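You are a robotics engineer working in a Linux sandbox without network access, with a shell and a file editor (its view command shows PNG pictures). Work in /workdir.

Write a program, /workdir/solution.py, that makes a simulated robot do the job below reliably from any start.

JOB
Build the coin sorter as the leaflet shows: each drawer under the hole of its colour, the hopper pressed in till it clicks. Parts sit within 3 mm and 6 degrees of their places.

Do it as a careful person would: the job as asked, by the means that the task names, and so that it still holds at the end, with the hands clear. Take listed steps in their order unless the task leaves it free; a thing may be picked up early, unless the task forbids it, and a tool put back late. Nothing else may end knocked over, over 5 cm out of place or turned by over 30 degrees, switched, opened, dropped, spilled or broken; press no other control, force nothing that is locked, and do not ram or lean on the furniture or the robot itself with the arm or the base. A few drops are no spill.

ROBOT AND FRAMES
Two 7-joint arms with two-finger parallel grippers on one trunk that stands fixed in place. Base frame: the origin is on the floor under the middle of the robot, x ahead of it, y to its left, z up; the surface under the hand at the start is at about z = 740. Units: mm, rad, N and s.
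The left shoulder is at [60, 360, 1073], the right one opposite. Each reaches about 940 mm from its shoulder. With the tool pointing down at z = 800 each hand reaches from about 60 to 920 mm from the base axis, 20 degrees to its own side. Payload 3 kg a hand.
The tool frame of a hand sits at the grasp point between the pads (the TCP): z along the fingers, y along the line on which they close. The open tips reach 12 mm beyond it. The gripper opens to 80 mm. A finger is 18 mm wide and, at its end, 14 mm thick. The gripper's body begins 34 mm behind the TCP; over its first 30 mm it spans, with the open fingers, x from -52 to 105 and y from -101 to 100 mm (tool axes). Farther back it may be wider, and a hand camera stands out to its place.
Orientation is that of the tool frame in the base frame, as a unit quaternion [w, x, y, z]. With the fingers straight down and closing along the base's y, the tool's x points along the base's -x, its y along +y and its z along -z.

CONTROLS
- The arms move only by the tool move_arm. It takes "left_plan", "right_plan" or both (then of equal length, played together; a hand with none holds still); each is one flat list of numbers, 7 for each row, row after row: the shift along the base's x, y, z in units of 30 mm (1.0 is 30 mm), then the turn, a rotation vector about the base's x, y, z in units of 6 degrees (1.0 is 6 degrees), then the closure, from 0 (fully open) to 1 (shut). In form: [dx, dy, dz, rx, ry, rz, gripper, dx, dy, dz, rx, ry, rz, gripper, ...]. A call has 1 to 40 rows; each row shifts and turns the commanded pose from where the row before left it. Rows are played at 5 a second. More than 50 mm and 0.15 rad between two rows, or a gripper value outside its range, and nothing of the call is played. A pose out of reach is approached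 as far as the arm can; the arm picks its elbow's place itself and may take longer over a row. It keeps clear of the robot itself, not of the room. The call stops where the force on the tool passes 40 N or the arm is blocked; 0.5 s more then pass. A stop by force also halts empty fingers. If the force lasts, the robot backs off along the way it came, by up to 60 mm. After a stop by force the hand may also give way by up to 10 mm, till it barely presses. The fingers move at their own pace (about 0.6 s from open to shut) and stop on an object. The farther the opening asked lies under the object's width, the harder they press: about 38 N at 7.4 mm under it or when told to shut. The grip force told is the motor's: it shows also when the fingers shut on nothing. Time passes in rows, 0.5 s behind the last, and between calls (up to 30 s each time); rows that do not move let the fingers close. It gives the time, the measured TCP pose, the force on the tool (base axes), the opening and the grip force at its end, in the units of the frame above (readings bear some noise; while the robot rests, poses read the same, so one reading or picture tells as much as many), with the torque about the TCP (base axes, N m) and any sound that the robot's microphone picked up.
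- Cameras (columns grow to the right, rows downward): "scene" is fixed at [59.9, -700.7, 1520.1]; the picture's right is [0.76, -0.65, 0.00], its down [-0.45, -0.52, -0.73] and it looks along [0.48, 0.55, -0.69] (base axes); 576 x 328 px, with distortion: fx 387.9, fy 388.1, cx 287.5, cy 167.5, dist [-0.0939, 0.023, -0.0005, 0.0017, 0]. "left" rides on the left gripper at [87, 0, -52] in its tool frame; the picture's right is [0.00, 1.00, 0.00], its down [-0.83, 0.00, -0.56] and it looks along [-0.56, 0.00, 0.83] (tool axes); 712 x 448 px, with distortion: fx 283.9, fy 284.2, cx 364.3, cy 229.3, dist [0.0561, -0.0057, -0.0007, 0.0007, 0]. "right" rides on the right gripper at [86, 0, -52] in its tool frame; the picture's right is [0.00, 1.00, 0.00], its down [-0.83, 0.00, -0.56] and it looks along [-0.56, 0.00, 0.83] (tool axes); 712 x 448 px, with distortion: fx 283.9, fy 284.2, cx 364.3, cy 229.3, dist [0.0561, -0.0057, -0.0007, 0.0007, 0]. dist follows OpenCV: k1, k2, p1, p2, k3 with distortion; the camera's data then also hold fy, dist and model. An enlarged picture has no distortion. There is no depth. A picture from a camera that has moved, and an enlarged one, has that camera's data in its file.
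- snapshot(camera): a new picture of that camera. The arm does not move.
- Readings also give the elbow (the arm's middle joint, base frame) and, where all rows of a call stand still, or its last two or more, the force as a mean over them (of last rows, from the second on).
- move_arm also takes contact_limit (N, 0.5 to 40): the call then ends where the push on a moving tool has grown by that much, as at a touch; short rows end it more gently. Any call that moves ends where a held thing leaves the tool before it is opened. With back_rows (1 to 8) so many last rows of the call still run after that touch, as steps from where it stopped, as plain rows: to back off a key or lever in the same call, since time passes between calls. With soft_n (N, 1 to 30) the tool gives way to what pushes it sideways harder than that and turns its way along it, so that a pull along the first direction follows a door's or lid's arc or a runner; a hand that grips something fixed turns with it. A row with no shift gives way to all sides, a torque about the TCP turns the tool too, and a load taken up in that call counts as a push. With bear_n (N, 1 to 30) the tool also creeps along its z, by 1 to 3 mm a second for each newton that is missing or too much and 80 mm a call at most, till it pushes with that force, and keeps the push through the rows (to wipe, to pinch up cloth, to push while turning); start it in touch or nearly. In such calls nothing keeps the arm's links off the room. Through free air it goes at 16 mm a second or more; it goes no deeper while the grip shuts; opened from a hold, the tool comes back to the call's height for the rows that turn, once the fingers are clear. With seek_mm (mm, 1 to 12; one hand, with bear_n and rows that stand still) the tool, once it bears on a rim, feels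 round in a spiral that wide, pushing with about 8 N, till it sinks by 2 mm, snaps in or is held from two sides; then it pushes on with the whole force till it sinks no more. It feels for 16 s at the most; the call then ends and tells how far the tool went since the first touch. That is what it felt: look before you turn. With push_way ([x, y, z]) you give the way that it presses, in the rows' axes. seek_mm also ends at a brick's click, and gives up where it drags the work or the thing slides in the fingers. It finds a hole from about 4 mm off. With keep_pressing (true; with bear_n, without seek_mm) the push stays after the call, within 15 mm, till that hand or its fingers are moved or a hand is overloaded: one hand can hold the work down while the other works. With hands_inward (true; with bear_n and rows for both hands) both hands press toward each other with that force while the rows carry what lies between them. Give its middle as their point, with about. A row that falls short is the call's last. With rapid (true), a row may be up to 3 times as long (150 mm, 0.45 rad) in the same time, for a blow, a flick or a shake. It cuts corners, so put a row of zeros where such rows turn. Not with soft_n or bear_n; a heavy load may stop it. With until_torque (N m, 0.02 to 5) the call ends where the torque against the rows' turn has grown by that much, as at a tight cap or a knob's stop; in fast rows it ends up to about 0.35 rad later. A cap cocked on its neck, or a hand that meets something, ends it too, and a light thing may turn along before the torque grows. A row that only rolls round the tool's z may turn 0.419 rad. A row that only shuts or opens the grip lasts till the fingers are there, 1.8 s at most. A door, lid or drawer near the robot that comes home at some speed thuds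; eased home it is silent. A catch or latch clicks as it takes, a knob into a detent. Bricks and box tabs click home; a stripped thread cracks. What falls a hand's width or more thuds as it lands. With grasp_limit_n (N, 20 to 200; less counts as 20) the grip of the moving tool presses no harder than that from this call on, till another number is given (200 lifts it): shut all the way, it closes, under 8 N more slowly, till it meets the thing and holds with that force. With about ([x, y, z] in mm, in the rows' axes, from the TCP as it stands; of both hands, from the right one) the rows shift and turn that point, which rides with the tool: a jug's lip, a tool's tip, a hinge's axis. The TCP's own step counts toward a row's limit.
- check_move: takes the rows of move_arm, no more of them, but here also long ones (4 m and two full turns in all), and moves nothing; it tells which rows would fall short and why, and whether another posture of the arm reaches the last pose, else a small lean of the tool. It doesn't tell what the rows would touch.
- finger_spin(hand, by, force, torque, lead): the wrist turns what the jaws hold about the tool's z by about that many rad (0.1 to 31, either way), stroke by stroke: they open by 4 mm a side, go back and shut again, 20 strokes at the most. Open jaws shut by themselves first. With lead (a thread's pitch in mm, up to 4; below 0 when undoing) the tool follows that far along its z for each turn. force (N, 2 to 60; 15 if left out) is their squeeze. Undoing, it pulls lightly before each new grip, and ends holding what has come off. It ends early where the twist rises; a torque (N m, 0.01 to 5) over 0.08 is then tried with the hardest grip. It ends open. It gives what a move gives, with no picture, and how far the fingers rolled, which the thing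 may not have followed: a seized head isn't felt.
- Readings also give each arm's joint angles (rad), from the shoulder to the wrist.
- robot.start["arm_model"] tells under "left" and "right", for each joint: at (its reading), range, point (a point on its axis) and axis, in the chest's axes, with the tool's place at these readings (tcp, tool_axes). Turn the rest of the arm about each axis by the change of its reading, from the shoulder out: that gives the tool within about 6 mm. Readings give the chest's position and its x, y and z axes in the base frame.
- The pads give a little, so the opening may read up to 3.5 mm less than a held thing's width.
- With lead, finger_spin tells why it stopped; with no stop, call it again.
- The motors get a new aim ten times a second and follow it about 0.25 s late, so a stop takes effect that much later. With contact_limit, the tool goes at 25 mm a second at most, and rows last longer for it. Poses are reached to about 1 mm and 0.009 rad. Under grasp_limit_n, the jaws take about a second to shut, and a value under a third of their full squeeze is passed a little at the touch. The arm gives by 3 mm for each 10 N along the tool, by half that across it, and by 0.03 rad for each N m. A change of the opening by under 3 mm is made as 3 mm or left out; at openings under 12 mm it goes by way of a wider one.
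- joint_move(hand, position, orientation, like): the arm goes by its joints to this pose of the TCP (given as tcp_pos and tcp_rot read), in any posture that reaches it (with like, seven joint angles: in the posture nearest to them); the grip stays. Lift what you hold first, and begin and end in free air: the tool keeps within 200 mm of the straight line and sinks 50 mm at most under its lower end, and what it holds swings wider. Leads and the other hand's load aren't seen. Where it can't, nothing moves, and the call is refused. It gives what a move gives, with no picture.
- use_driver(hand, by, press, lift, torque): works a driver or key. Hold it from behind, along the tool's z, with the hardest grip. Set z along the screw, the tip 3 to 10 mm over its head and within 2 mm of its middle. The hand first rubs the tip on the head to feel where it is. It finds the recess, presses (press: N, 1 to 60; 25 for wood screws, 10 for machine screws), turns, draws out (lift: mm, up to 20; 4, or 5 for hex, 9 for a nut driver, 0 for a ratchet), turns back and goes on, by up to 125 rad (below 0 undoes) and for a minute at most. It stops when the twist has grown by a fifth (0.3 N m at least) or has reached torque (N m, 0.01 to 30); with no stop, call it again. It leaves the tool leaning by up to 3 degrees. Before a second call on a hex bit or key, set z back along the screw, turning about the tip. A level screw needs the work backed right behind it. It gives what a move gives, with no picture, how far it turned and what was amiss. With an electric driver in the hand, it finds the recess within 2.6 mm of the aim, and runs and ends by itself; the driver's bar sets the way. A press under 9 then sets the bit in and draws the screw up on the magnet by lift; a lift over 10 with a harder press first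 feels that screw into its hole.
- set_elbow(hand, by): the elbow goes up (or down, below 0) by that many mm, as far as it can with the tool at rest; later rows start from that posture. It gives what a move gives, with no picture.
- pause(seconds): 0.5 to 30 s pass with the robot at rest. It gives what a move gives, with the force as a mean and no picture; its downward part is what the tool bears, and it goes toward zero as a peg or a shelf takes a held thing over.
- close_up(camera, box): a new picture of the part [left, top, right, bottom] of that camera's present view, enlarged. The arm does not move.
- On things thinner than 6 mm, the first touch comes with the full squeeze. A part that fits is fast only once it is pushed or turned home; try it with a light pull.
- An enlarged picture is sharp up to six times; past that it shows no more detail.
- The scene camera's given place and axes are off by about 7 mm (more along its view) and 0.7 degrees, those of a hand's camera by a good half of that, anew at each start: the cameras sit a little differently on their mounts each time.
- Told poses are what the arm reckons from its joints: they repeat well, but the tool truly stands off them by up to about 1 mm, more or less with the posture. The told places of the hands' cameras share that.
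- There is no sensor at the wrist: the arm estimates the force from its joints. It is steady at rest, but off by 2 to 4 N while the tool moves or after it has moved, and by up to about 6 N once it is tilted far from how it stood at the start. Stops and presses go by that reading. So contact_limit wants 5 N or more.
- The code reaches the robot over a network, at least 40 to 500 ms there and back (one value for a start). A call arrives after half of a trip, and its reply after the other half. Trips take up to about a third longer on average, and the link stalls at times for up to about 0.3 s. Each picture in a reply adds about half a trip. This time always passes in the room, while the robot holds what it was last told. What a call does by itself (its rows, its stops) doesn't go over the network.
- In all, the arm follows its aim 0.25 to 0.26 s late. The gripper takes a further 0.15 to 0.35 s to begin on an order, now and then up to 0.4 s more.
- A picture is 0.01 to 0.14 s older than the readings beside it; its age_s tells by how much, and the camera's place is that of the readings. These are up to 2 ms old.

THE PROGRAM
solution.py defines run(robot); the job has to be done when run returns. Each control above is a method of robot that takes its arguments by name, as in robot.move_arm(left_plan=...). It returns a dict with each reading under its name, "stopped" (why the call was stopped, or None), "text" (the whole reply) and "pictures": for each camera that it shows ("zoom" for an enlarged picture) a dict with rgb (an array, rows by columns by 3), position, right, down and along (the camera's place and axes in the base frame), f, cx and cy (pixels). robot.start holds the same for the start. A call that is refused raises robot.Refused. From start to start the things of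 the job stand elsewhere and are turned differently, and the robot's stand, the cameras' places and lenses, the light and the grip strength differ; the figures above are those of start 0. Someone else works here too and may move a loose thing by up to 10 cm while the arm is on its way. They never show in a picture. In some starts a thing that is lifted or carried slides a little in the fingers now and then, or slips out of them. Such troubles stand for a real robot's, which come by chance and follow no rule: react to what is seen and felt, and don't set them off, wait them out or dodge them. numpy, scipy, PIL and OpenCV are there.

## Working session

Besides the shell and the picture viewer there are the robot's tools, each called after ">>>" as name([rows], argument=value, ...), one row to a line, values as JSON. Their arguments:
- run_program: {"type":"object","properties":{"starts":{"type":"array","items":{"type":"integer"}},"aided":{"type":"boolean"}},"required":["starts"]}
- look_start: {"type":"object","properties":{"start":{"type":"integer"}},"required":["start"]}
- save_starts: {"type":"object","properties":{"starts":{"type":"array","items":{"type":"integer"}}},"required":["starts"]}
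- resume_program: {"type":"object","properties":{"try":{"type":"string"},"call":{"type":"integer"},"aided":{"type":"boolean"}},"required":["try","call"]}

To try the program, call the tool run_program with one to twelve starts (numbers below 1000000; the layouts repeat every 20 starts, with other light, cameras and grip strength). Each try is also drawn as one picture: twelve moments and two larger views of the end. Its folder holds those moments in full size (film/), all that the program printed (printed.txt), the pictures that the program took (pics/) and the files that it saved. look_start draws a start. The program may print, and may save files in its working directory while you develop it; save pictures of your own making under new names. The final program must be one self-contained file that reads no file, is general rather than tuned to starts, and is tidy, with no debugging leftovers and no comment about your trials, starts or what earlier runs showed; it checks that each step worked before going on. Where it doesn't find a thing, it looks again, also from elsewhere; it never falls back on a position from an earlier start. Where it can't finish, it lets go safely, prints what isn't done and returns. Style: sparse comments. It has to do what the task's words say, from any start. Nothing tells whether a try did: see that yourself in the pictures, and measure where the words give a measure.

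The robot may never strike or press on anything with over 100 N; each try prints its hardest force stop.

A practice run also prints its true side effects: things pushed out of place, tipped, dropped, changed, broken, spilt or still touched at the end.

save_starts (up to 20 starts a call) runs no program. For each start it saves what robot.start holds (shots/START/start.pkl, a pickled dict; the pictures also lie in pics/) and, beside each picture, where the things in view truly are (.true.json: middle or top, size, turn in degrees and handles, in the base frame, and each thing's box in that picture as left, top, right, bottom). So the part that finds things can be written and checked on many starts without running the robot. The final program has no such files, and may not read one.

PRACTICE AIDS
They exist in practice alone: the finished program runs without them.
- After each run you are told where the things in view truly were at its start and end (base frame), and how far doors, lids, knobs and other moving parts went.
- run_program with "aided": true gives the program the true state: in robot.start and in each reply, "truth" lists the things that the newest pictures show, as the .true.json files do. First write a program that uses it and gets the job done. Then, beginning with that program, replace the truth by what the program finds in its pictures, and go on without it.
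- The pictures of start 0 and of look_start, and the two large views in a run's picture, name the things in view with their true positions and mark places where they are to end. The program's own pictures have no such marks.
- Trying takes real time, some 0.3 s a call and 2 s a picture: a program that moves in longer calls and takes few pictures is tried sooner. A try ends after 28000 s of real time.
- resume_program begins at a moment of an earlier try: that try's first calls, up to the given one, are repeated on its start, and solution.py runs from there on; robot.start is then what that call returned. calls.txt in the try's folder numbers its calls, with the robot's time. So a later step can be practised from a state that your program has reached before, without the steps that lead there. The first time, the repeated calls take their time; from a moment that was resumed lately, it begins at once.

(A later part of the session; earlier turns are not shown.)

```bash
cd /workdir; cat src/40_arm.py src/70_handle.py
```

```text
# ---------------------------------------------------------------- the arms

TABLE = 740.0
LENS = at(87, 0, -52) @ ry(-34) @ rz(90)
HAND = np.array([box((-21, 21), (-102, 102), (-60, -34)), box((-31, 31), (-104, 104), (-105, -60)),
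                 box((-52, -28), (-18, 18), (-84, -48)), box((-44, 44), (-92, 92), (-200, -112)),
                 at(95, 0, -68) @ ry(-34) @ box((-13, 13), (-14, 14), (-13, 13)),
                 at(56, 0, -84) @ ry(-25) @ box((-30, 30), (-5, 5), (-5, 5))])
FINGER = np.array([box((-9, 9), (0, 14), (-8, 12)), box((-10, 10), (3, 20), (-16, -8)),
                   box((-11, 11), (8, 26), (-34, -16))])


def fingers(width):
    one = at(y=width / 2) @ FINGER
    return np.vstack([one, rz(180) @ one])


def hand_boxes(width):
    return np.vstack([fingers(width), HAND])


@cache
def all_grasps(part):
    """Every way to pinch a part, the deep ones near its middle cheapest."""
    grasps = []
    for points, axis, width in part.sites:
        opening = min(80, width + 16)
        for point, turn, flip, back in itertools.product(points, range(0, 360, 15), (0, 180), (0, 6, 10.6)):
            pose = at(*point) @ (rz(90), np.eye(4), rx(90))[axis] @ ry(turn) @ rz(flip) @ at(z=-back)
            if clearance(pose @ hand_boxes(opening), part.boxes, 5) > 2:
                grasps.append(Grasp(pose, width, opening, back / 2 + norm(point - part.points.mean(0)) / 15))
    return grasps


def aimed(target, distance, yaw, slant):
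    """Tool pose whose camera looks at target, slant degrees off the vertical, toward yaw."""
    return at(*target) @ rz(yaw) @ ry(34 - slant) @ DOWN @ ry(-34) @ at(z=-distance) @ rz(90) @ inv(LENS)


class Arm:
    def __init__(self, robot, name):
        self.robot, self.name, self.side = robot, name, 1 if name == "left" else -1
        model = robot.start["arm_model"][name]
        chest = at(*robot.start["chest position"])
        chest[:3, :3] = np.array(robot.start["chest axes"]).T
        self.zero, self.limits = np.array(model["at"]), np.array(model["range"])
        self.pivots = put(chest, model["point"])
        self.spins = np.array(model["axis"]) @ chest[:3, :3].T
        self.spins /= norm(self.spins, axis=1)[:, None]
        self.tool = at(*model["tcp"])
        self.tool[:3, :3] = np.array(model["tool_axes"]).T
        self.tool = chest @ self.tool
        self.parking = at(380, 470 * self.side, TABLE + 400) @ DOWN
        self.mount, self.drift, self.gain = np.eye(4), np.eye(4), 1.0
        self.held = self.hold = self.grasp = None
        self.sounds = []
        self.read(robot.start)
        self.grip = float(np.clip(1 - self.width / 80, 0, 1))

    def read(self, reply):
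        self.reply = reply
        self.pose = at(*reply[self.name + "_tcp_pos"])
        self.pose[:3, :3] = Rotation.from_quat(np.roll(reply[self.name + "_tcp_rot"], -1)).as_matrix()
        self.joints = np.array(reply[self.name + "_joint angles"])
        self.width = reply[self.name + "_grip_width"]
        self.force = np.array(reply[self.name + "_ft_force"])
        self.sounds += [reply["heard"]] if reply.get("heard") else []
        if self.held and self.width < 0.8 * self.grasp.width - 1.2:
            raise Slipped(f"the {self.held.name} slipped out of the hand")
        return reply["stopped"]

    def forward(self, q):
        """Tool poses, joint places and joint axes for rows of joint angles."""
        turns = Rotation.from_rotvec((self.spins * (q - self.zero)[..., None]).reshape(-1, 3))
        steps = np.tile(np.eye(4), (len(q), 7, 1, 1))
        steps[..., :3, :3] = turns.as_matrix().reshape(-1, 7, 3, 3)
        steps[..., :3, 3] = self.pivots - (steps[..., :3, :3] @ self.pivots[..., None])[..., 0]
        for k in range(1, 7):
            steps[:, k] = steps[:, k - 1] @ steps[:, k]
        places = (steps[..., :3, :3] @ self.pivots[..., None])[..., 0] + steps[..., :3, 3]
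        return steps[:, 6] @ self.tool, places, (steps[..., :3, :3] @ self.spins[..., None])[..., 0]

    def solve(self, T, q, rounds=50, comfort=1.0):
        """Joint angles for pose T from rows of first guesses, and the room left to their limits."""
        low, high = self.limits.T
        for k in range(rounds):
            poses, places, spins = self.forward(q)
            error = np.c_[(T[:3, 3] - poses[:, :3, 3]) / 300,
                          Rotation.from_matrix(T[:3, :3] @ poses[:, :3, :3].swapaxes(1, 2)).as_rotvec()]
            if not comfort and np.abs(error).max() < 1e-3:
                break
            Jt = np.concatenate([np.cross(spins, poses[:, None, :3, 3] - places) / 300, spins], 2)
            J = Jt.swapaxes(1, 2)
            back = Jt @ inv(J @ Jt + 2e-4 * np.eye(6))
            wish = -0.5 * ((2 * q - low - high) / (high - low)) ** 7 - q * (0, 0, 0.08, 0, 0.01, 0, 0)
            wish = wish[..., None] * comfort * (k < rounds - 6)
            step = (back @ (error[..., None] - J @ wish) + wish)[..., 0]
            q = (q + step / np.maximum(1, np.abs(step).max(1, keepdims=True) / 0.4)).clip(low, high)
        return q, np.where(norm(error, axis=1) < 3e-3, np.minimum(q - low, high - q).min(1), -1)

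    def follow(self, poses, q):
        """Joint angles along a row of poses for each first posture, and the least room on the way."""
        path, room = [], 9.0
        for T in poses:
            q, left = self.solve(T, q, 6, comfort=0)
            path.append(q)
            room = np.minimum(room, left)
        return np.array(path), room

    def strain(self, q, room):
        return 6 * (0.6 - room).clip(0) + np.abs(q[:, 2]) + 2 * (np.abs(q[:, 2]) - 1.2).clip(0)

    def postures(self, T, then=()):
        """Good postures for pose T, best first, from which the poses in then are reached as well."""
        seeds = [[0.4, 0.5, 0, 2.0, q5, 0.9, q7] for q5 in (-1.5, 0, 1.5) for q7 in (-3, -1.5, 0, 1.5)]
        q, room = self.solve(T, np.array([self.joints, *seeds]))
        if room.max() > 0.12 and len(then):
            room = np.minimum(room, self.follow(route([T, *then], 40), q)[1])
        strain = self.strain(q, room)
        good = []
        for k in np.argsort(strain + 0.15 * np.abs(q - self.joints).max(1)):
            if room[k] > 0.12 and all(np.abs(q[k] - other).max() > 0.4 for _, other in good):
                good.append((strain[k], q[k]))
        return good

    def links(self, places):
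        """Boxes round the forearm and the wrist."""
        boxes = []
        for a, b, radius in ((places[3], places[4], 60), (places[4], places[6], 52)):
            turn = Rotation.align_vectors([b - a], [(1, 0, 0)])[0].as_rotvec(degrees=True)
            boxes.append(twist(a, turn) @ box((0, norm(b - a) + 45), (-radius, radius), (-radius, radius)))
        return np.array(boxes)

    def bulk(self):
        """The hand and what it holds, in the tool frame."""
        boxes = hand_boxes(self.width)
        return boxes if self.held is None else np.vstack([boxes, self.hold @ self.held.boxes])

    def clicked(self):
        return any("snap" in sound or "click" in sound for sound in self.sounds)

    def held_pose(self):
        return self.drift @ self.pose @ self.hold

    def body(self, q):
        """Boxes of the forearm, the hand and what it holds, at these joint angles."""
        (T,), (places,), _ = self.forward(q[None])
        return np.vstack([T @ self.bulk(), self.links(places)])

    def rows(self, move, turn, count, **options):
        row = [float(v) for v in (*move / count / 30, *turn / count / 6, self.grip)]
        for first in range(0, count, 40):
            plan = {self.name + "_plan": row * min(40, count - first)}
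            if self.read(self.robot.move_arm(**plan, **options)):
                return False
        return True

    def move(self, T, speed=150.0, **options):
        """Go straight to T; False if the move was stopped."""
        move, turn = delta(self.pose, T)
        return self.rows(move, turn, int(max(norm(move), 5 * norm(turn)) * 5 / speed) + 1, **options)

    def creep(self, T, speed=12.0, limit=7.0):
        """Go to T unless something is in the way; a stop that does not repeat is taken for noise."""
        stop = None
        while not self.move(T, speed, contact_limit=limit):
            if stop is not None and near(stop, self.pose, 4, 2):
                return False
            stop, speed = self.pose, min(speed, 10.0)
        return True

    def settle(self, T, mm=0.3, degrees=0.2):
        for _ in range(4):
            if near(self.pose, T, mm, degrees) or not self.move(T, 40):
                break

    def set_width(self, width):
        self.grip = float(np.clip(1 - width / 80, 0, 1))
        self.rows(np.zeros(3), np.zeros(3), 2)

    def jump(self, T, q):
        turn = np.roll(Rotation.from_matrix(T[:3, :3]).as_quat(), 1)
        return not self.read(self.robot.joint_move(
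            hand=self.name, position=T[:3, 3].tolist(), orientation=turn.tolist(), like=q.tolist()))

    def swing(self, T, q, splits=2):
        """Go to T by the joints, in halves where the robot does not take the way in one."""
        try:
            return self.jump(T, q)
        except self.robot.Refused:
            if not splits:
                raise
        middle = (self.joints + q) / 2
        return self.swing(self.forward(middle[None])[0][0], middle, splits - 1) and self.swing(T, q, splits - 1)

    def rest(self, seconds=0.5):
        self.read(self.robot.pause(seconds=seconds))

    def frame(self, points):
        """The part of the camera's picture that holds the points."""
        wide = self.robot.start["pictures"][self.name]
        size = np.array(wide["rgb"].shape[1::-1])
        low, high = np.zeros(2), size
        if points is not None:
            p = put(inv(self.pose @ LENS @ self.mount), points)
            p = p[:, :2] / np.maximum(p[:, 2:], 10)
            p *= 1 + wide["dist"][0] * (p ** 2).sum(1, keepdims=True).clip(0, 2)
            pixels = (p * wide["f"] + (wide["cx"], wide["cy"])).clip(0, size)
            span = size * np.clip(((np.ptp(pixels, axis=0) + 50) / size).max(), 0.2, 1)
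            low = ((pixels.min(0) + pixels.max(0) - span) / 2).clip(0, size - span)
            high = low + span
        return [int(v) for v in (*low, *high)]

    def look(self, points=None, frame=None):
        self.rest()
        picture = self.robot.close_up(camera=self.name, box=frame or self.frame(points))["pictures"]["zoom"]
        # The camera's place is taken from the tool's, so that the two stay rigid with each other.
        eye = self.pose[:3, 3] - inv(LENS)[:3, 3] @ np.array([picture[axis] for axis in ("right", "down", "along")])
        return View({**picture, "position": eye}, self.mount, self.pose @ fingers(self.width), self.gain)

    def sight_fingers(self):
        """Where the camera sees the open fingers; their white also sets its colour balance."""
        self.set_width(80)
        view = self.look(corners([self.pose @ box((-12, 14), (-64, 64), (-14, 18))]))
        view.hands = NOTHING
        guesses = spread(self.pose, at(*self.pose[:3, 3]) @ inv(at(*view.eye)) @ view.pose, x=(12, 1), y=(12, 1), z=(21, 3))
        T, score = search(FINGER_MARKS, guesses, [view], contrast=30, slack=(9, 9, 9, 0.6, 0.6, 0.6))
        if score < 0.4:
            return None
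        white = view.project(put(T, [(9, y, z) for y in (51.7, -51.7) for z in range(-3, 9)]))[0]
        self.gain = self.gain * np.array((142, 140, 128)) / np.median(view.sample(view.rgb, white[None])[0], 0)
        pads = FINGER_MARKS.points.mean(0) + [(0, 49, 0), (0, -49, 0)]
        return put(inv(view.pose) @ T, pads), put(inv(view.told) @ self.pose, pads)


# ---------------------------------------------------------------- taking and laying down

ABOVE, UNSLOT = at(z=50), at(z=25)
Pick = namedtuple("Pick", "cost pose grasp snug away out onward", defaults=(False, None, None, ()))


def room(boxes, stops, obstacles, step=10):
    return min(clearance(T @ boxes, obstacles, 10) for T in route(stops, step))


def handovers(part, hold, opening, grasps):
    """Picks, in the frame of a hand that holds a part, by which the other hand can take it."""
    holder, picks = hand_boxes(opening), []
    for grasp, twin in itertools.product(grasps, part.twins):
        tool, hand = hold @ twin @ grasp.pose, hand_boxes(grasp.opening)
        if tool[2, 2] < 0.35 and (gap := clearance(tool @ hand, holder, 25)) > 7:
            picks.append(Pick(grasp.cost - gap / 3, hold @ twin, grasp))
    return sorted(picks, key=lambda pick: pick.cost)


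class Handler(Finder):

    def picks(self, part, grasps, margin, pose=None, without=()):
        """The ways to take a part from where it is, cheapest first; those that have missed before come late."""
        obstacles, picks = self.obstacles(part, *without), []
        for grasp, twin in itertools.product(grasps, part.twins):
            T = (self.poses[part] if pose is None else pose) @ twin
            tool = T @ grasp.pose
            if tool[2, 2] < 0 and (gap := clearance(tool @ hand_boxes(grasp.opening), obstacles, 7)) > margin:
                picks.append(Pick(grasp.cost - gap + sum(3 * near(tool, miss, 12, 25) for miss in self.missed), T, grasp, gap < 1.5))
        return sorted(picks, key=lambda pick: pick.cost)

    def with_ways(self, part, pick):
        """The pick with the shifts along which the hand comes in and the part goes out, or None."""
        tool, hand, obstacles = pick.pose @ pick.grasp.pose, hand_boxes(pick.grasp.opening), self.obstacles(part)
        shifts = (ABOVE, at(*tool[:3, 2] * -50), at(*self.case[:3, :3] @ (-35, 0, 35)), at(*self.case[:3, :3] @ (-50, 0, 3)))

        def free(boxes, T, others, shift, least):
            return room(boxes, [T, shift @ T], others, 5) > min(clearance(T @ boxes, others) - 1, least)

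        solid = np.vstack([obstacles, pick.pose @ part.boxes])
        away = next((shift for shift in shifts if free(hand, tool, solid, shift, 2)), None)
        out = next((shift for shift in shifts if free(hand, tool, obstacles, shift, 1)
                    and free(part.boxes, pick.pose, obstacles, shift, -1.5)), None)
        return None if away is None or out is None else pick._replace(away=away, out=UNSLOT if self.is_stored(part) else out)

    def fits(self, arm, part, grasp, way):
        """Whether an arm can bring a part, held by this grasp, through the poses in way."""
        tools = [T @ grasp.pose for T in way]
        return (room(hand_boxes(grasp.width + 12), tools, self.obstacles(part)) > 1.5
                and bool(arm.postures(tools[0], tools[1:])))

    def choose(self, part, picks, way=(), arms=None):
        """The best arm and pick to take a part and bring it through the poses in way, or None."""
        if way:
            obstacles, ranked = self.obstacles(part), []
            for pick in picks:
                hand = pick.grasp.pose @ hand_boxes(pick.grasp.width + 12)
                if clearance(way[-1] @ hand, obstacles, 3) > 1.5 and (gap := room(hand, way, obstacles)) > 1.5:
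                    ranked.append(pick._replace(cost=pick.cost + norm(delta(pick.pose, way[0])[1]) / 200 - min(gap, 5)))
                if len(ranked) == 60:
                    break
            picks = sorted(ranked, key=lambda pick: pick.cost)
        for pick in filter(None, (self.with_ways(part, pick) for pick in picks[:40])):
            tool = pick.pose @ pick.grasp.pose
            for arm in arms or self.arms_for(tool[:3, 3]):
                if arm.postures(pick.away @ tool, [tool, pick.out @ tool]) and (not way or self.fits(arm, part, pick.grasp, way)):
                    return arm, pick._replace(onward=[T @ pick.grasp.pose for T in (pick.out @ pick.pose, *way)])
        return None

    def grip(self, arm, part, pick):
        """Close the fingers on a part; False if it was not where it had been seen."""
        grasp, self.poses[part] = pick.grasp, pick.pose
        arm.set_width(grasp.opening)
        self.travel(arm, pick.away @ pick.pose @ grasp.pose, [pick.pose @ grasp.pose], pick.onward)
        if not self.recheck(arm, part, 4.0):
            return False
        tool = self.poses[part] @ grasp.pose
        arm.settle(pick.away @ tool, 0.6, 0.4)
        if arm.creep(tool, 25) and not pick.snug:
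            arm.settle(tool, 0.5, 0.3)
        if near(arm.pose, tool, 2.5, 2) and self.recheck(arm, part, 2.5):
            error = inv(arm.pose) @ self.poses[part] @ grasp.pose
            if abs(error[1, 3]) > 0.8:
                arm.move(arm.pose @ at(y=error[1, 3]), 20)
            if pick.snug:
                arm.move(arm.pose @ at(z=1.5), 10)
            arm.set_width(0)
            if max(grasp.width - 3.7, 0.8 * grasp.width - 1.2) < arm.width < grasp.width + 1.3:
                in_plane = twist(error[:3, 3] * (1, 0, 1), delta(np.eye(4), error)[1] * (0, 1, 0))
                arm.held, arm.hold, arm.grasp, arm.drift = part, in_plane @ inv(grasp.pose), grasp, np.eye(4)
                del self.poses[part]
                return True
            arm.set_width(grasp.opening)
        self.missed.append(tool)
        arm.move(pick.away @ arm.pose, 60)
        return False

    def take(self, part, arm, pick):
        self.park(self.other(arm))
        if not self.grip(arm, part, pick):
            return False
        out = pick.out @ arm.pose
        arm.move(at(*pick.out[:3, 3] * 0.45) @ arm.pose, 40)
        arm.move(out)
        return True

    def meeting(self, giver, pick):
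        """Where above the mat the giver's tool should be for a handover, or None."""
        taker, relative, options = self.other(giver), pick.pose @ pick.grasp.pose, []
        across = Rotation.align_vectors([(0, -giver.side, 0)], [(0, 0, 1) - relative[:3, 2]])[0].as_rotvec(degrees=True)
        for pitch, yaw, height in itertools.product(range(0, 360, 30), (0, 25, -25), (150, 220)):
            T = at(*put(self.case, (-130, 0, height))) @ rz(yaw) @ ry(pitch) @ twist((0, 0, 0), across)
            if max(T[2, 2], (T @ relative)[2, 2], -T[0, 2] - 0.3, -(T @ relative)[0, 2] - 0.3) < 0.15:
                options.append((height / 60 + abs(yaw) / 50, T))
        best, obstacles = (np.inf, None), self.obstacles()
        for cost, T in options:
            mine, theirs = giver.postures(T, [T @ at(z=-70)]), taker.postures(T @ relative @ at(z=-80), [T @ relative])
            if mine and theirs and cost + mine[0][0] + theirs[0][0] < best[0]:
                if all(self.arm_is_clear(arm, found[0][1][None], obstacles, 30) for arm, found in ((giver, mine), (taker, theirs))):
                    best = cost + mine[0][0] + theirs[0][0], T
        return best[1]

    def hand_over(self, giver, picks):
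        """Pass the held part to the other hand by one of the picks; False if none can be used."""
        part, taker = giver.held, self.other(giver)
        for pick in itertools.islice(picks, 6):
            T, twin = self.meeting(giver, pick), inv(giver.hold) @ pick.pose
            if T is None:
                continue
            self.park(taker)
            self.travel(giver, T, [T @ at(z=-70)])
            giver.drift = np.eye(4)
            self.gauge_hold(giver)
            pose = giver.held_pose() @ twin
            try:
                taken = self.grip(taker, part, pick._replace(pose=pose, away=at(*(pose @ pick.grasp.pose)[:3, 2] * -80)))
            finally:
                self.poses.pop(part, None)
            if taken:
                giver.held = None
                giver.set_width(giver.grasp.opening)
                giver.move(giver.pose @ at(z=-70), 80)
                self.park(giver)
                return True
            giver.rest()
        return False

    def gauge_hold(self, arm):
        view = arm.look(corners(arm.held_pose() @ arm.held.boxes))
        if arm.held in LOOSE or arm.grasp.width > 10:
            self.find_hold(arm, [view], 2.0)

    def any_pick(self, part, way):
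        """An arm and a pick that get a part into a hand at all, if possible ready for one handover."""
        picks = [pick._replace(cost=pick.cost + 3 * (not handovers(part, inv(pick.grasp.pose), pick.grasp.opening, part.grasps)))
                 for pick in self.picks(part, all_grasps(part), 0.2)[:150]]
        arms = sorted(self.arms_for(self.poses[part][:3, 3]),
                      key=lambda arm: not any(self.fits(self.other(arm), part, grasp, way) for grasp in part.grasps[:4]))
        return self.choose(part, sorted(picks, key=lambda pick: pick.cost), arms=arms)

    def regrasp(self, arm, way):
        """Pass the held part from hand to hand until one holds it so that it can go this way."""
        part = arm.held
        for _ in range(3):
            taker = self.other(arm)
            good = [grasp for grasp in part.grasps if self.fits(taker, part, grasp, way)]
            if self.hand_over(arm, handovers(part, arm.hold, arm.grasp.opening, good)):
                return taker
            onward = (pick for pick in handovers(part, arm.hold, arm.grasp.opening, all_grasps(part))
                      if handovers(part, inv(pick.grasp.pose), pick.grasp.opening, part.grasps))
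            if not self.hand_over(arm, onward):
                break
            arm = taker
        raise Trouble(f"the {part.name} could not be taken the right way round")

    def let_go(self, arm):
        part = arm.held
        self.poses[part], arm.held = arm.held_pose(), None
        arm.set_width(arm.grasp.width + 12)
        arm.move(at(z=60) @ arm.pose, 60)

    def free_spots(self, part, needed=NOTHING):
        """Poses on the mat, nearest first, where a part lies clear and can be taken up again."""
        reserved = self.case @ box((-150, 0), (-115, 115), (MAT, 100))
        obstacles = np.vstack([self.things(part), self.case @ BOARD[2:], needed])
        here = inv(self.case) @ self.poses.get(part, self.case)
        places = sorted(grid(range(-185 if part in LOOSE else -113, -40, 24), range(-336, 337, 24), MAT + part.foot), key=lambda p: norm(p - here[:3, 3]))
        for place in places:
            for turn in part.turns:
                T = self.case @ at(*place) @ rz(turn)
                on_mat = np.abs(put(inv(self.case @ BOARD[0]), corners(T @ part.boxes))[:, :2]).max() < 1
                hand = T @ part.grasps[0].pose @ hand_boxes(part.grasps[0].opening)
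                if on_mat and clearance(T @ part.boxes, np.vstack([obstacles, [reserved]])) > 14 and clearance(hand, obstacles) > 8:
                    yield T

    def lay_down(self, arm, T):
        self.travel(arm, ABOVE @ T @ inv(arm.hold), [T @ inv(arm.hold)])
        arm.drift = np.eye(4)
        with suppress(Trouble):
            self.gauge_hold(arm)
        arm.move(at(z=25) @ T @ inv(arm.hold), 60)
        arm.creep(T @ inv(arm.hold))
        self.let_go(arm)

    def restage(self, part, needed=NOTHING):
        """Lay a loose part down afresh, upright and off the needed room; False if one hand cannot."""
        picks = self.picks(part, all_grasps(part), 2.0)
        for T in itertools.islice(self.free_spots(part, needed), 0, 48, 4):
            if plan := self.choose(part, picks, [ABOVE @ T, T]):
                if self.take(part, *plan):
                    self.lay_down(plan[0], T)
                return True
        return False

    def slides(self, part, without=()):
        """Clear shifts of a part along the mat, those to the most open places first."""
        T, obstacles = self.poses[part], self.obstacles(part, *without)
        upright = np.vstack([self.things(part, *without), self.case @ BOARD[2:]])
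        gaps = np.array([clearance(T @ part.boxes, obstacle[None], 5) for obstacle in obstacles])
        middle, least = put(T, part.points.mean(0)), min(gaps.min(), 0) - 2
        shifts = [at(*self.case[:3, :3] @ put(rz(turn), (length, 0, 0))) for turn in range(0, 360, 30) for length in (45, 85, 125)]
        shifts = [shift for shift in shifts if (np.abs(put(inv(self.case) @ shift, middle)[:2] + (20, 0)) < (155, 370)).all()
                  and room(part.boxes, [T, shift @ T], obstacles) > least and room(part.boxes, [T, shift @ T], obstacles[gaps > 4]) > 3]
        return sorted(shifts, key=lambda shift: norm(shift[:3, 3]) / 2 - sum(
            clearance(np.array([at(*p) @ box(*[(-1, 1)] * 3)]), upright, 70) for p in corners(shift @ T @ part.boxes[:1])))

    def freeing_slides(self, part, without=()):
        """Slides after which a part can be gripped, each with the room that all this needs."""
        start = self.poses[part]
        for shift in self.slides(part, without):
            T = shift @ start
            if part not in LOOSE and abs(T[2, 1]) > 0.8:
                flat = self.laid_flat(part, T, MAT)
                T = flat if clearance(flat @ part.boxes, self.obstacles(part, *without)) > -1 else T
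            for pick in self.picks(part, all_grasps(part), 0.2, T, without)[:1]:
                hand = pick.pose @ pick.grasp.pose @ hand_boxes(pick.grasp.opening)
                yield shift, np.vstack([hand, *(P @ part.boxes for P in route([start, T], 25))])

    def drags(self, part, shifts):
        """Poses of the shut fingertips on a part, each with one of the shifts, best first."""
        T, obstacles, hand, options = self.poses[part], self.obstacles(part), hand_boxes(0), []
        points, middle = put(T, np.vstack([points for points, _, _ in part.sites])), put(T, part.points.mean(0))
        for rank, shift in enumerate(shifts):
            for point, yaw, tilt in itertools.product(points, range(0, 360, 30), (0, 30, 45, 56)):
                tool = at(*point) @ at(z=2) @ rz(yaw) @ ry(tilt) @ DOWN @ at(9 * (tilt > 0), 0, -12)
                if clearance(tool @ hand, obstacles, 3) > 2 and room(hand, [at(z=40) @ tool, tool, shift @ tool], obstacles) > 2:
                    aside = norm(np.cross(point - middle, shift[:3, 3])) / norm(shift[:3, 3])
                    options.append((8 * rank + aside + norm(point - middle) / 4 + tilt / 10 + abs(yaw - 180) / 60, tool, shift))
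        return [option[1:] for option in sorted(options, key=lambda option: option[0])]

    def drag(self, part, shifts):
        """Draw a part along by one of the shifts; False if the fingertips cannot get at it."""
        for tool, shift in self.drags(part, shifts)[:40]:
            for arm in self.arms_for(tool[:3, 3]):
                if arm.postures(at(z=40) @ tool, [tool, shift @ tool]):
                    self.park(self.other(arm))
                    arm.set_width(0)
                    self.travel(arm, at(z=40) @ tool, [tool, shift @ tool])
                    arm.creep(at(z=-4) @ tool, 20, 5.0)
                    arm.rows(shift[:3, 3], np.zeros(3), int(norm(shift[:3, 3]) / 4) + 8, bear_n=5, push_way=[0, 0, -1])
                    arm.move(ABOVE @ arm.pose, 60)
                    self.lose(part, shift @ self.poses[part])
                    return True
        return False

    def rake(self, part):
        """One step toward freeing a part that cannot be gripped: draw it out, or first move a neighbour."""
        self.survey(part)
        if part not in self.poses or self.drag(part, [shift for shift, _ in itertools.islice(self.freeing_slides(part), 3)]):
            return
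        neighbours = [other for other in self.lying() if other is not part]
        options = [([other for other in neighbours if clearance(self.poses[other] @ other.boxes, needed) < 12], needed)
                   for _, needed in itertools.islice(self.freeing_slides(part, neighbours), 8)]
        for blockers, needed in sorted(options, key=lambda option: len(option[0]))[:3]:
            for other in blockers:
                self.locate(other)
                if self.restage(other, needed):
                    return
        if not self.drag(part, self.slides(part)[:3]):
            raise Trouble(f"the {part.name} cannot be got at")

    def unload(self, arm):
        """Put down what a hand holds: on a free spot, or else on what is below it."""
        part = arm.held
        for T in itertools.islice(self.free_spots(part), 0, 48, 4):
            if self.fits(arm, part, arm.grasp._replace(pose=inv(arm.hold)), [ABOVE @ T, T]):
                with suppress(Trouble):
                    return self.lay_down(arm, T)
        arm.creep(at(z=self.case[2, 3] + MAT - corners(arm.pose @ arm.bulk())[:, 2].min()) @ arm.pose, 25)
        self.let_go(arm)
```

```bash
cd /workdir; cat src/80_build.py src/90_run.py; cat dev/lib.py
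```

```text
# ---------------------------------------------------------------- building

FROM_FRONT = ((22, 48), (0, 48), (22, 38), (0, 34))
BIASES = np.array(((0, 0, 0), (0, 0, 0), (0, 0.7, 0), (0, -0.7, 0), (-0.7, 0, 0), (0.7, 0, 0)))
PATIENCE = 3
Watch = namedtuple("Watch", "arm frame backdrop")


class Builder(Handler):

    def anchor(self, view, landmark, hiders, follow=False):
        """Set a view's camera pose by where it shows the landmark; with follow, keep track of a pushed board."""
        slack = (2, 2, 2, 0.15, 0.15, 0.4)
        T, score = fit(landmark, self.case, [view], hiders, 3.5, slack)
        for enough, reach, turn in ((0.8, 24, 4), (0.6, 66, 8)):
            if score < enough:
                guesses = spread(self.case, self.case, x=(reach, 2), y=(reach, 2), c=(turn, turn / 4))
                pushed = search(landmark, guesses, [view], hiders, 2.0, slack=slack)
                T, score = pushed if pushed[1] > score + 0.05 and pushed[1] > 1.3 - enough else (T, score)
        if score < 0.5:
            raise Trouble("the case is not where it was")
        move, turn = delta(self.case, T)
        if follow and (norm(move[:2]) > 3 or abs(turn[2]) > 0.8):
            shift = nudged(self.case, move * (1, 1, 0), turn * (0, 0, 1)) @ inv(self.case)
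            self.case, self.poses = shift @ self.case, {part: shift @ pose for part, pose in self.poses.items()}
        view.place(self.case @ inv(T) @ view.pose)

    def check_case(self):
        """Look whether the board has been pushed."""
        arm, middle = self.free_camera(self.case[:3, 3]), put(self.case, (0, 0, 45))
        view = self.view_from(arm, middle, 280, FROM_FRONT, middle + CUBE * (80, 130, 60))
        self.anchor(view, CASE, self.things(PANE)[len(CASE.boxes):], follow=True)

    def gauge(self, arm, watch, doubt):
        """Measure the hand against the case, then the part in the hand, as far as these are in view."""
        part, hand = arm.held, arm.pose @ hand_boxes(arm.width)
        landmark, boxes = part.landmark, arm.held_pose() @ part.boxes
        hiders = np.vstack([self.things(LID)[len(CASE.boxes):], boxes])
        views = [arm.look(np.r_[corners(boxes), put(self.case, landmark.points)])]
        if len(views[0].visible_edges(landmark, self.case, hiders)[0]) > 40:
            self.anchor(views[0], landmark, hiders, follow=True)
            arm.drift = views[0].pose @ inv(views[0].told @ arm.mount)
        views[0].place(arm.drift @ views[0].told @ arm.mount)
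        if watch:
            views.insert(0, watch.arm.look(frame=watch.frame))
            views[0].hands = np.vstack([views[0].hands, hand])
            self.anchor(views[0], landmark, hiders)
            views[0].rgb -= watch.backdrop
        if len(views[0].visible_edges(part, arm.held_pose(), self.things())[0]) > 30:
            self.find_hold(arm, views, doubt)

    def aim(self, arm, shift):
        """The tool pose that holds the part this far from its seat."""
        return inv(arm.drift) @ self.case @ at(*shift) @ arm.held.seat @ inv(arm.hold)

    def is_home(self, part, T):
        move, turn = delta(part.seat, inv(self.case) @ T)
        return norm(move / part.play) < 1 and norm(turn[:2] if part.round else turn) < 3

    def way_in(self, part):
        return [self.case @ at(*shift) @ part.seat for shift in (*part.stations, *part.run_in)]

    def post(self, arm):
        """Put the free hand where its camera will see the held part go in, and note what is behind."""
        part, watcher, first = arm.held, self.other(arm), self.way_in(arm.held)[0]
        for rise in (0, 45):
            if part.watch and put(inv(self.case), arm.held_pose()[:3, 3])[1] * arm.side < 100:
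                with suppress(Trouble):
                    self.travel(arm, at(-40, 190 * arm.side, rise) @ first @ inv(arm.hold))
        busy = np.vstack([NOTHING, *(arm.body(q) for _, q in arm.postures(first @ inv(arm.hold))[:1])])
        for distance, (yaw, slant) in itertools.product((300, 350, 400), part.watch):
            T = aimed(put(at(z=-12) @ first, part.points.mean(0)), distance, -yaw * watcher.side, slant)
            if all(clearance(watcher.body(q), busy) > 25 for _, q in watcher.postures(T)[:1]):
                with suppress(Trouble):
                    self.travel(watcher, T)
                    frame = watcher.frame(np.r_[corners(first @ part.boxes), put(self.case, CASE.points)])
                    return Watch(watcher, frame, watcher.look(frame=frame).rgb)
        self.park(watcher)
        return None

    def line_up(self, arm, watch):
        """Bring the part to its first station; False if it has slid so that it cannot go in."""
        part, way = arm.held, self.way_in(arm.held)
        for _ in range(5):
            if not near(arm.pose, self.aim(arm, part.stations[0]), 8, 5):
                if not self.fits(arm, part, arm.grasp._replace(pose=inv(arm.hold)), way):
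                    return False
                self.travel(arm, self.aim(arm, part.stations[0]), [T @ inv(arm.hold) for T in way[1:]])
            arm.settle(self.aim(arm, part.stations[0]), 1.0, 0.5)
            self.gauge(arm, watch, 3.0)
            if near(arm.pose, self.aim(arm, part.stations[0]), 3, 1.5):
                arm.settle(self.aim(arm, part.stations[0]))
                return True
        raise Trouble(f"the {part.name} cannot be lined up")

    def slide_in(self, arm, watch, bias):
        """One go from the first station to the seat; True if the part got there."""
        part = arm.held
        for shift in part.stations[1:]:
            arrived = arm.creep(self.aim(arm, shift), 25)
            self.gauge(arm, watch, 0.05)
            if not arrived or not near(arm.pose, self.aim(arm, shift), 6, 4):
                return False
            arm.settle(self.aim(arm, shift))
        if bias.any():
            arm.settle(self.aim(arm, part.stations[-1] + bias))
        for shift in part.run_in:
            if not arm.creep(self.aim(arm, shift + bias)):
                break
        self.gauge(arm, watch, 0.05)
        return self.is_home(part, arm.held_pose())

    def insert(self, arm):
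        """Put the held part in its seat and let go; False if it has to be taken anew."""
        part = arm.held
        arm.sounds.clear()
        watch = self.post(arm)
        for bias in BIASES:
            if not self.line_up(arm, watch):
                return False
            start = arm.pose
            try:
                if self.slide_in(arm, watch, bias):
                    self.let_go(arm)
                    return True
            except Trouble:
                start = at(z=35) @ start
            out = self.case[:3, np.abs(part.stations[-1]).argmax()]
            arm.move(at(*out * (out @ (start - arm.pose)[:3, 3])) @ arm.pose, 35)
            arm.move(start, 60)
        raise Trouble(f"the {part.name} does not go in")

    def inspect(self, arm, part):
        """Whether a part shows in its seat."""
        self.park(self.other(arm))
        views = []
        for side in (-arm.side, arm.side):
            seat = self.case @ part.seat
            views.append(self.view_from(arm, put(self.case, (0, 0, 55)), 250, [(yaw * side, slant) for yaw, slant in FROM_FRONT],
                                        corners(np.vstack([seat @ part.boxes, self.case @ CASE.boxes]))))
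            self.anchor(views[-1], CASE, np.vstack([self.things(part)[len(CASE.boxes):], seat @ part.boxes]), follow=True)
            seat = self.case @ part.seat
            T, score = fit(part, seat, views, self.things(part, PANE), 3.0, (1, 1, 1, 1, 1, 1), contrast=part.contrast)
            if score > 0.6 and self.is_home(part, T):
                self.poses[part] = seat
                return True
        self.lose(part, seat)
        return False

    def in_the_way(self, part):
        """A loose part that lies where this one or the hand must pass."""
        bulk = np.vstack([part.boxes, part.grasps[0].pose @ hand_boxes(part.grasps[0].width + 12)])
        for other in self.lying():
            if other is not part and room(bulk, self.way_in(part), self.poses[other] @ other.boxes) < 3:
                return other
        return None

    def direct(self, part):
        """An arm and a pick that bring a part from where it is straight to its seat, or None."""
        return None if self.in_the_way(part) else self.choose(part, self.picks(part, part.grasps, 2.5), self.way_in(part))

    def fetch(self, part):
        """The arm that holds a part so that it can go in; None if the part is found in its seat."""
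        for attempt in range(12):
            self.find_lost(part)
            if other := self.in_the_way(part):
                self.locate(other)
                if self.in_the_way(part) is other and not self.restage(other):
                    self.rake(other)
                continue
            if attempt > 1 or not self.is_stored(part):
                self.locate(part)
            if any(self.is_home(part, self.poses[part] @ twin) for twin in part.twins):
                return None
            direct = self.direct(part)
            if not direct and part in LOOSE and self.restage(part):
                continue
            plan = direct or self.any_pick(part, self.way_in(part))
            if not plan:
                self.rake(part)
            elif self.take(part, *plan):
                return plan[0] if direct else self.regrasp(plan[0], self.way_in(part))
            elif part not in LOOSE:
                self.survey(part)
        raise Trouble(f"the {part.name} could not be taken")

    def press(self, arm):
        """Push the hopper down by its rim, harder and harder, till it clicks."""
        rims = [inv(arm.drift) @ self.case @ HOPPER.seat @ at(z=16) @ grasp.pose for grasp in HOPPER.grasps]
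        rim = min(rims, key=lambda T: norm(delta(arm.pose, T)[1]))
        arm.set_width(38)
        self.travel(arm, at(z=12) @ rim)
        arm.settle(at(z=8) @ rim)
        free = arm.force[2]
        arm.creep(at(z=1.5) @ rim)
        while not arm.clicked() and arm.force[2] - free < 30 and arm.pose[2, 3] > rim[2, 3] - 4:
            if not arm.rows(np.array((0, 0, -0.9)), np.zeros(3), 2):
                break
        arm.move(ABOVE @ rim, 40)
        return arm.clicked()

    def mount(self, part):
        arm = self.fetch(part)
        for _ in range(3):
            if arm is None or self.insert(arm):
                break
            arm = self.regrasp(arm, self.way_in(part))
        else:
            raise Trouble(f"the {part.name} keeps sliding in the hand")
        arm = arm or self.left
        if part is HOPPER and not self.press(arm):
            raise Trouble("the hopper does not click")
        if not self.inspect(arm, part):
            raise Trouble(f"the {part.name} is not in its seat")

    def empty_hands(self):
        for arm in (self.left, self.right):
            if arm.held:
                try:
                    arm.rest()
                    with suppress(Trouble):
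                        self.park(self.other(arm))
                    self.unload(arm)
                except Slipped:
                    self.lose(arm.held, arm.held_pose())
                    arm.held = None
                    arm.move(at(z=40) @ arm.pose, 60)

    def install(self, part):
        """Put one part in, beginning anew after each mishap."""
        reasons = []
        for _ in range(9):
            try:
                self.mount(part)
                self.missed.clear()
                return self.seated.append(part)
            except (Trouble, Slipped, self.robot.Refused) as mishap:
                reasons.append(str(mishap))
                self.empty_hands()
                if not isinstance(mishap, Slipped) and reasons.count(reasons[-1]) == PATIENCE:
                    break
                with suppress(Trouble):
                    self.check_case()
        raise Trouble(reasons[-1])

    def next_drawer(self):
        """The drawer that is nearest to the case among those that can go straight in."""
        rest = [drawer for drawer in DRAWERS if drawer not in self.seated]
        known = sorted((drawer for drawer in rest if drawer in self.poses), key=lambda d: -(inv(self.case) @ self.poses[d])[0, 3])
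        return next((drawer for drawer in known if self.direct(drawer)), (known or rest)[0])
def run(robot):
    builder = Builder(robot)
    try:
        builder.prepare()
        for part in ORDER:
            builder.install(builder.next_drawer() if part in DRAWERS else part)
    except (Trouble, Slipped, robot.Refused) as reason:
        rest = ", ".join(part.name for part in ORDER if part not in builder.seated)
        print(f"Stopped, because {reason}. Not in place: {rest}.")
    with suppress(Trouble, Slipped, robot.Refused):
        builder.empty_hands()
    for arm in (builder.left, builder.right, builder.left):
        with suppress(Trouble, Slipped, robot.Refused):
            builder.park(arm)

import glob, pickle, sys, time
exec(''.join(open(f).read() for f in sorted(glob.glob('/workdir/src/*.py'))))
np.set_printoptions(suppress=True, linewidth=170, precision=2)
N=[0,1,2,3,4,5,8,9,10,11,12,13,14,15,16,18,19]
def load(n):
    d = pickle.load(open(f'/workdir/data/s{n}.pkl', 'rb'))
    gain={}
    for s in d['shots']:
        if s['tag']=='survey' and s['arm'] not in gain:
            v=View(s['pic'], d['mount'][s['arm']])
            gain[s['arm']]=np.array((170,170,160))/np.median(v.sample(v.rgb,v.project(put(s['tool'],grid((9,),(52,-52),0).repeat(4,0)+np.tile([[0,0,-2],[0,0,0],[0,0,2],[0,0,5]],(2,1))))[0][None])[0],0)
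    for s in d['shots']:
        s['view'] = View(s['pic'], d['mount'][s['arm']], s['hands'], gain[s['arm']])
    return d
TN={'ramp':'coin ramp','lid':'sorter lid','hopper':'coin hopper','pane':'front pane',**{c+' drawer':c+' coin drawer' for c in BAYS}}
MID={'ramp':(0,0,7.5),'lid':(0,0,25),'hopper':(0,0,15),**{c+' drawer':(-8.35,0,14) for c in BAYS}}
def truth(n):
    import json
    T={}
    for f in glob.glob(f'/workdir/shots/{n}/pics/*.true.json'):
        for t in json.load(open(f))['things']: T[t['name']]=t
    return T
def drawn(view, items=(), s=1.0, flip=True, others=NOTHING):
    im = cv2.resize(view.rgb.clip(0,255).astype(np.uint8)[..., ::-1], None, fx=s, fy=s, interpolation=cv2.INTER_CUBIC)
    for k, (shape, T) in enumerate(items):
        i, _ = view.visible_edges(shape, T, others)
        for u in view.project(put(T, shape.points[i]))[0]:
            cv2.circle(im, (int(round(((u[0]+.5)*s-.5)*4)), int(round(((u[1]+.5)*s-.5)*4))), 4, [(255,0,255),(255,255,0),(0,255,255)][k%3], -1, cv2.LINE_AA, 2)
    return np.ascontiguousarray(im[::-1, ::-1]) if flip else im
def sheet(ims, cols=2, out='/workdir/m.png', labels=None):
    h = max(i.shape[0] for i in ims); w = max(i.shape[1] for i in ims)
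    W = np.zeros((h*((len(ims)+cols-1)//cols), w*cols, 3), np.uint8)
    for k, i in enumerate(ims):
        i = i.copy()
        if labels: cv2.putText(i, str(labels[k]), (4, 16), 0, 0.55, (0, 255, 255), 1, cv2.LINE_AA)
        W[(k//cols)*h:(k//cols)*h+i.shape[0], (k%cols)*w:(k%cols)*w+i.shape[1]] = i
    cv2.imwrite(out, W)
def six(T): return np.r_[delta(np.eye(4), T)]
def load_log(path):
    log = pickle.load(open(path + '/log.pkl', 'rb'))
    if int(path.split('runs/')[1][:3]) <= 30:
        for d in [*log.get('cp', {}).values(), *log.get('outs', []), *log.get('snaps', [])]:
            if 'pane' in d['poses']: d['poses']['pane'] = d['poses']['pane'] @ rz(90)
    return log
def load_run(path):
    from PIL import Image
    log = load_log(path)
    files = sorted(glob.glob(path + '/pics/*_zoom.png'), key=lambda f: int(f.split('/')[-1].split('_')[0]))[-len(log['views']):]
    V = []
    for f, d in zip(files, log['views']):
        pic = dict(rgb=np.array(Image.open(f).convert('RGB')), f=d['f'], cx=d['centre'][0], cy=d['centre'][1], position=d['told'][:3, 3], right=d['told'][:3, 0], down=d['told'][:3, 1], along=d['told'][:3, 2])
        v = View(pic, d['mount'], d['hands'], d['gain']); v.tool, v.arm, v.time = d['tool'], d['arm'], d['time']; V.append(v)
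    return log, V
SHAPES = {p.name: p for p in (TALL, SHORT, PANE, *LOOSE)}; SHAPES.update(case=CASE, marks=FINGER_MARKS)
def measure(build, par, obs, reaches=(4, 3, 2, 2), slack=(2, 2, 2, 1, 1, 1), fixed=()):
    """obs: list of [views, T, others]; build(par) must keep the point count."""
    keys = [k for k in par if k not in fixed]; par = dict(par); T0 = [o[1] for o in obs]
    x = np.r_[[par[k] for k in keys], np.zeros(6 * len(obs))]; x0 = x.copy()
    def un(x):
        p = dict(par); p.update(zip(keys, x))
        return p, [T @ twist(m[:3], m[3:]) for T, m in zip(T0, x[len(keys):].reshape(-1, 6))]
    for reach in reaches:
        p, Ts = un(x); sh = build(p); M = []
        for k, (views, _, others) in enumerate(obs):
            for v in views:
                i, nr = v.visible_edges(sh, Ts[k], others)
                if not len(i): continue
                pix = v.project(put(Ts[k], sh.points[i]))[0]; o, st = v.edge_candidates(pix, nr, reach)
                b = (np.sqrt(st) * np.exp(-0.5 * (o / (0.6 * reach)) ** 2)).argmax(1); r = np.arange(len(i)); ok = st[r, b] > 4
                M.append((k, v, i[ok], nr[ok], ((pix * nr).sum(1) + o[r, b])[ok]))
        def res(x):
            p, Ts = un(x); P = build(p).points
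            return np.concatenate([(v.project(put(Ts[k], P[i]))[0] * nr).sum(1) - pl for k, v, i, nr, pl in M] + [(x - x0)[:len(keys)] * 0.1, x[len(keys):] / np.tile(slack, len(obs))])
        r = least_squares(res, x, loss='cauchy', f_scale=0.6); x = r.x
    p, Ts = un(x); sd = np.sqrt(np.diag(np.linalg.inv(r.jac.T @ r.jac)))
    print('med', np.median(abs(r.fun)).round(2), {k: (round(float(p[k]), 2), round(float(s), 2)) for k, s in zip(keys, sd)}); print(x[len(keys):].reshape(-1, 6))
    return p, Ts
def seg(s, path, n=6):
    for a, b in itertools.pairwise(np.array(path, float)):
        t = np.linspace(0, 1, n + 2)[1:-1, None]; s.points = np.vstack([s.points, a + t * (b - a)]); s.ways = np.vstack([s.ways, [(b - a) / norm(b - a)] * n])
class G:
    def __init__(s, p): s.__dict__.update(p)
SHAPES.update({p.name + ' stand': p.stand for p in (TALL, SHORT, PANE)})
def show(log, V, ks, name, s=1.0, shape=None, plain=False):
    ims = []
    for k in ks:
        fs = [f for f in log['fits'] if f['name'] == name and k in [a for a, _ in f['views']]]
        if not fs or plain: ims.append(drawn(V[k], [], s)); continue
        f = max(fs, key=lambda f: f['score']); V[k].place(dict(f['views'])[k])
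        ims.append(drawn(V[k], [(shape or SHAPES[name], f['T'])], s, others=f['others']))
    return ims
SHAPES['landmark'] = HOPPER.landmark
def cell(run, tag):
    log = load_log(f'/workdir/runs/{run}'); cp = log['cp'][tag]
    class R:
        start = pickle.load(open('/workdir/shots/0/start.pkl', 'rb')); Refused = KeyError
    R.start['arm_model'] = cp['model']; c = Builder(R)
    c.case, c.poses, c.seated = cp['case'], {SHAPES[k]: T for k, T in cp['poses'].items()}, [SHAPES[k] for k in cp['seated']]
    return c
def redo(run, k, log=None, V=None):
    if log is None: log, V = load_run('/workdir/runs/' + run)
    o = log['outs'][k]; c = redo.c = getattr(redo, 'c', None) or cell('024_start6', 'prepared')
    c.case, c.poses, c.seated = o['case'], {SHAPES[n]: T for n, T in o['poses'].items()}, [SHAPES[n] for n in o['seated']]
    return c, SHAPES[o['name']], [V[i] for i in o['views']], o
def crop(view, point, items=(), r=90, s=2, image=None, others=NOTHING):
    im = drawn(view, items, s, flip=False, others=others) if image is None else cv2.cvtColor(cv2.resize((image * 127 + 128).astype(np.uint8), None, fx=s, fy=s), cv2.COLOR_GRAY2BGR)
    u, d = view.project(point); h = int(r * view.f / d * s)
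    return cv2.resize(cv2.getRectSubPix(im, (2 * h, 2 * h), tuple(float(x) for x in u * s)), (300, 300))[::-1, ::-1].copy()
def mock(c):
    """Kinematics only: moves just happen."""
    c.trail = []
    def note(arm):
        if arm.held:
            p = put(inv(c.case) @ arm.pose @ arm.hold, corners(arm.held.boxes)); c.trail.append('%d,%d,%d' % (*p.mean(0)[:2], p[:, 2].min()))
    def rows(arm, move, turn, count, **o):
        T = nudged(arm.pose, move, turn); q, room = arm.follow(route([arm.pose, T], 20), arm.joints[None])
        if np.min(room) < 0: c.trail.append('SHORT')
        arm.pose, arm.joints = T, q[-1][0]; note(arm); return True
    def jump(arm, T, q): arm.pose, arm.joints = T, q; c.trail.append('~'); note(arm); return True
    def set_width(arm, w): arm.width = w if w else getattr(arm, 'next', 0)
    for a in (c.left, c.right):
        a.rows, a.jump, a.set_width = rows.__get__(a), jump.__get__(a), set_width.__get__(a)
        a.rest = lambda *x: None; a.look = lambda *x, **k: G(dict(rgb=0)); a.frame = lambda p: None
    def recheck(arm, part, r): return True
    def grip(arm, part, pick):
        arm.next = pick.grasp.width - 0.7; return Handler.grip(c, arm, part, pick)
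    c.recheck, c.grip, c.gauge, c.gauge_hold, c.locate, c.inspect = recheck, grip, lambda *a: None, lambda *a: None, lambda p: None, lambda *a: True
    c.press = lambda arm: True
    return c
```

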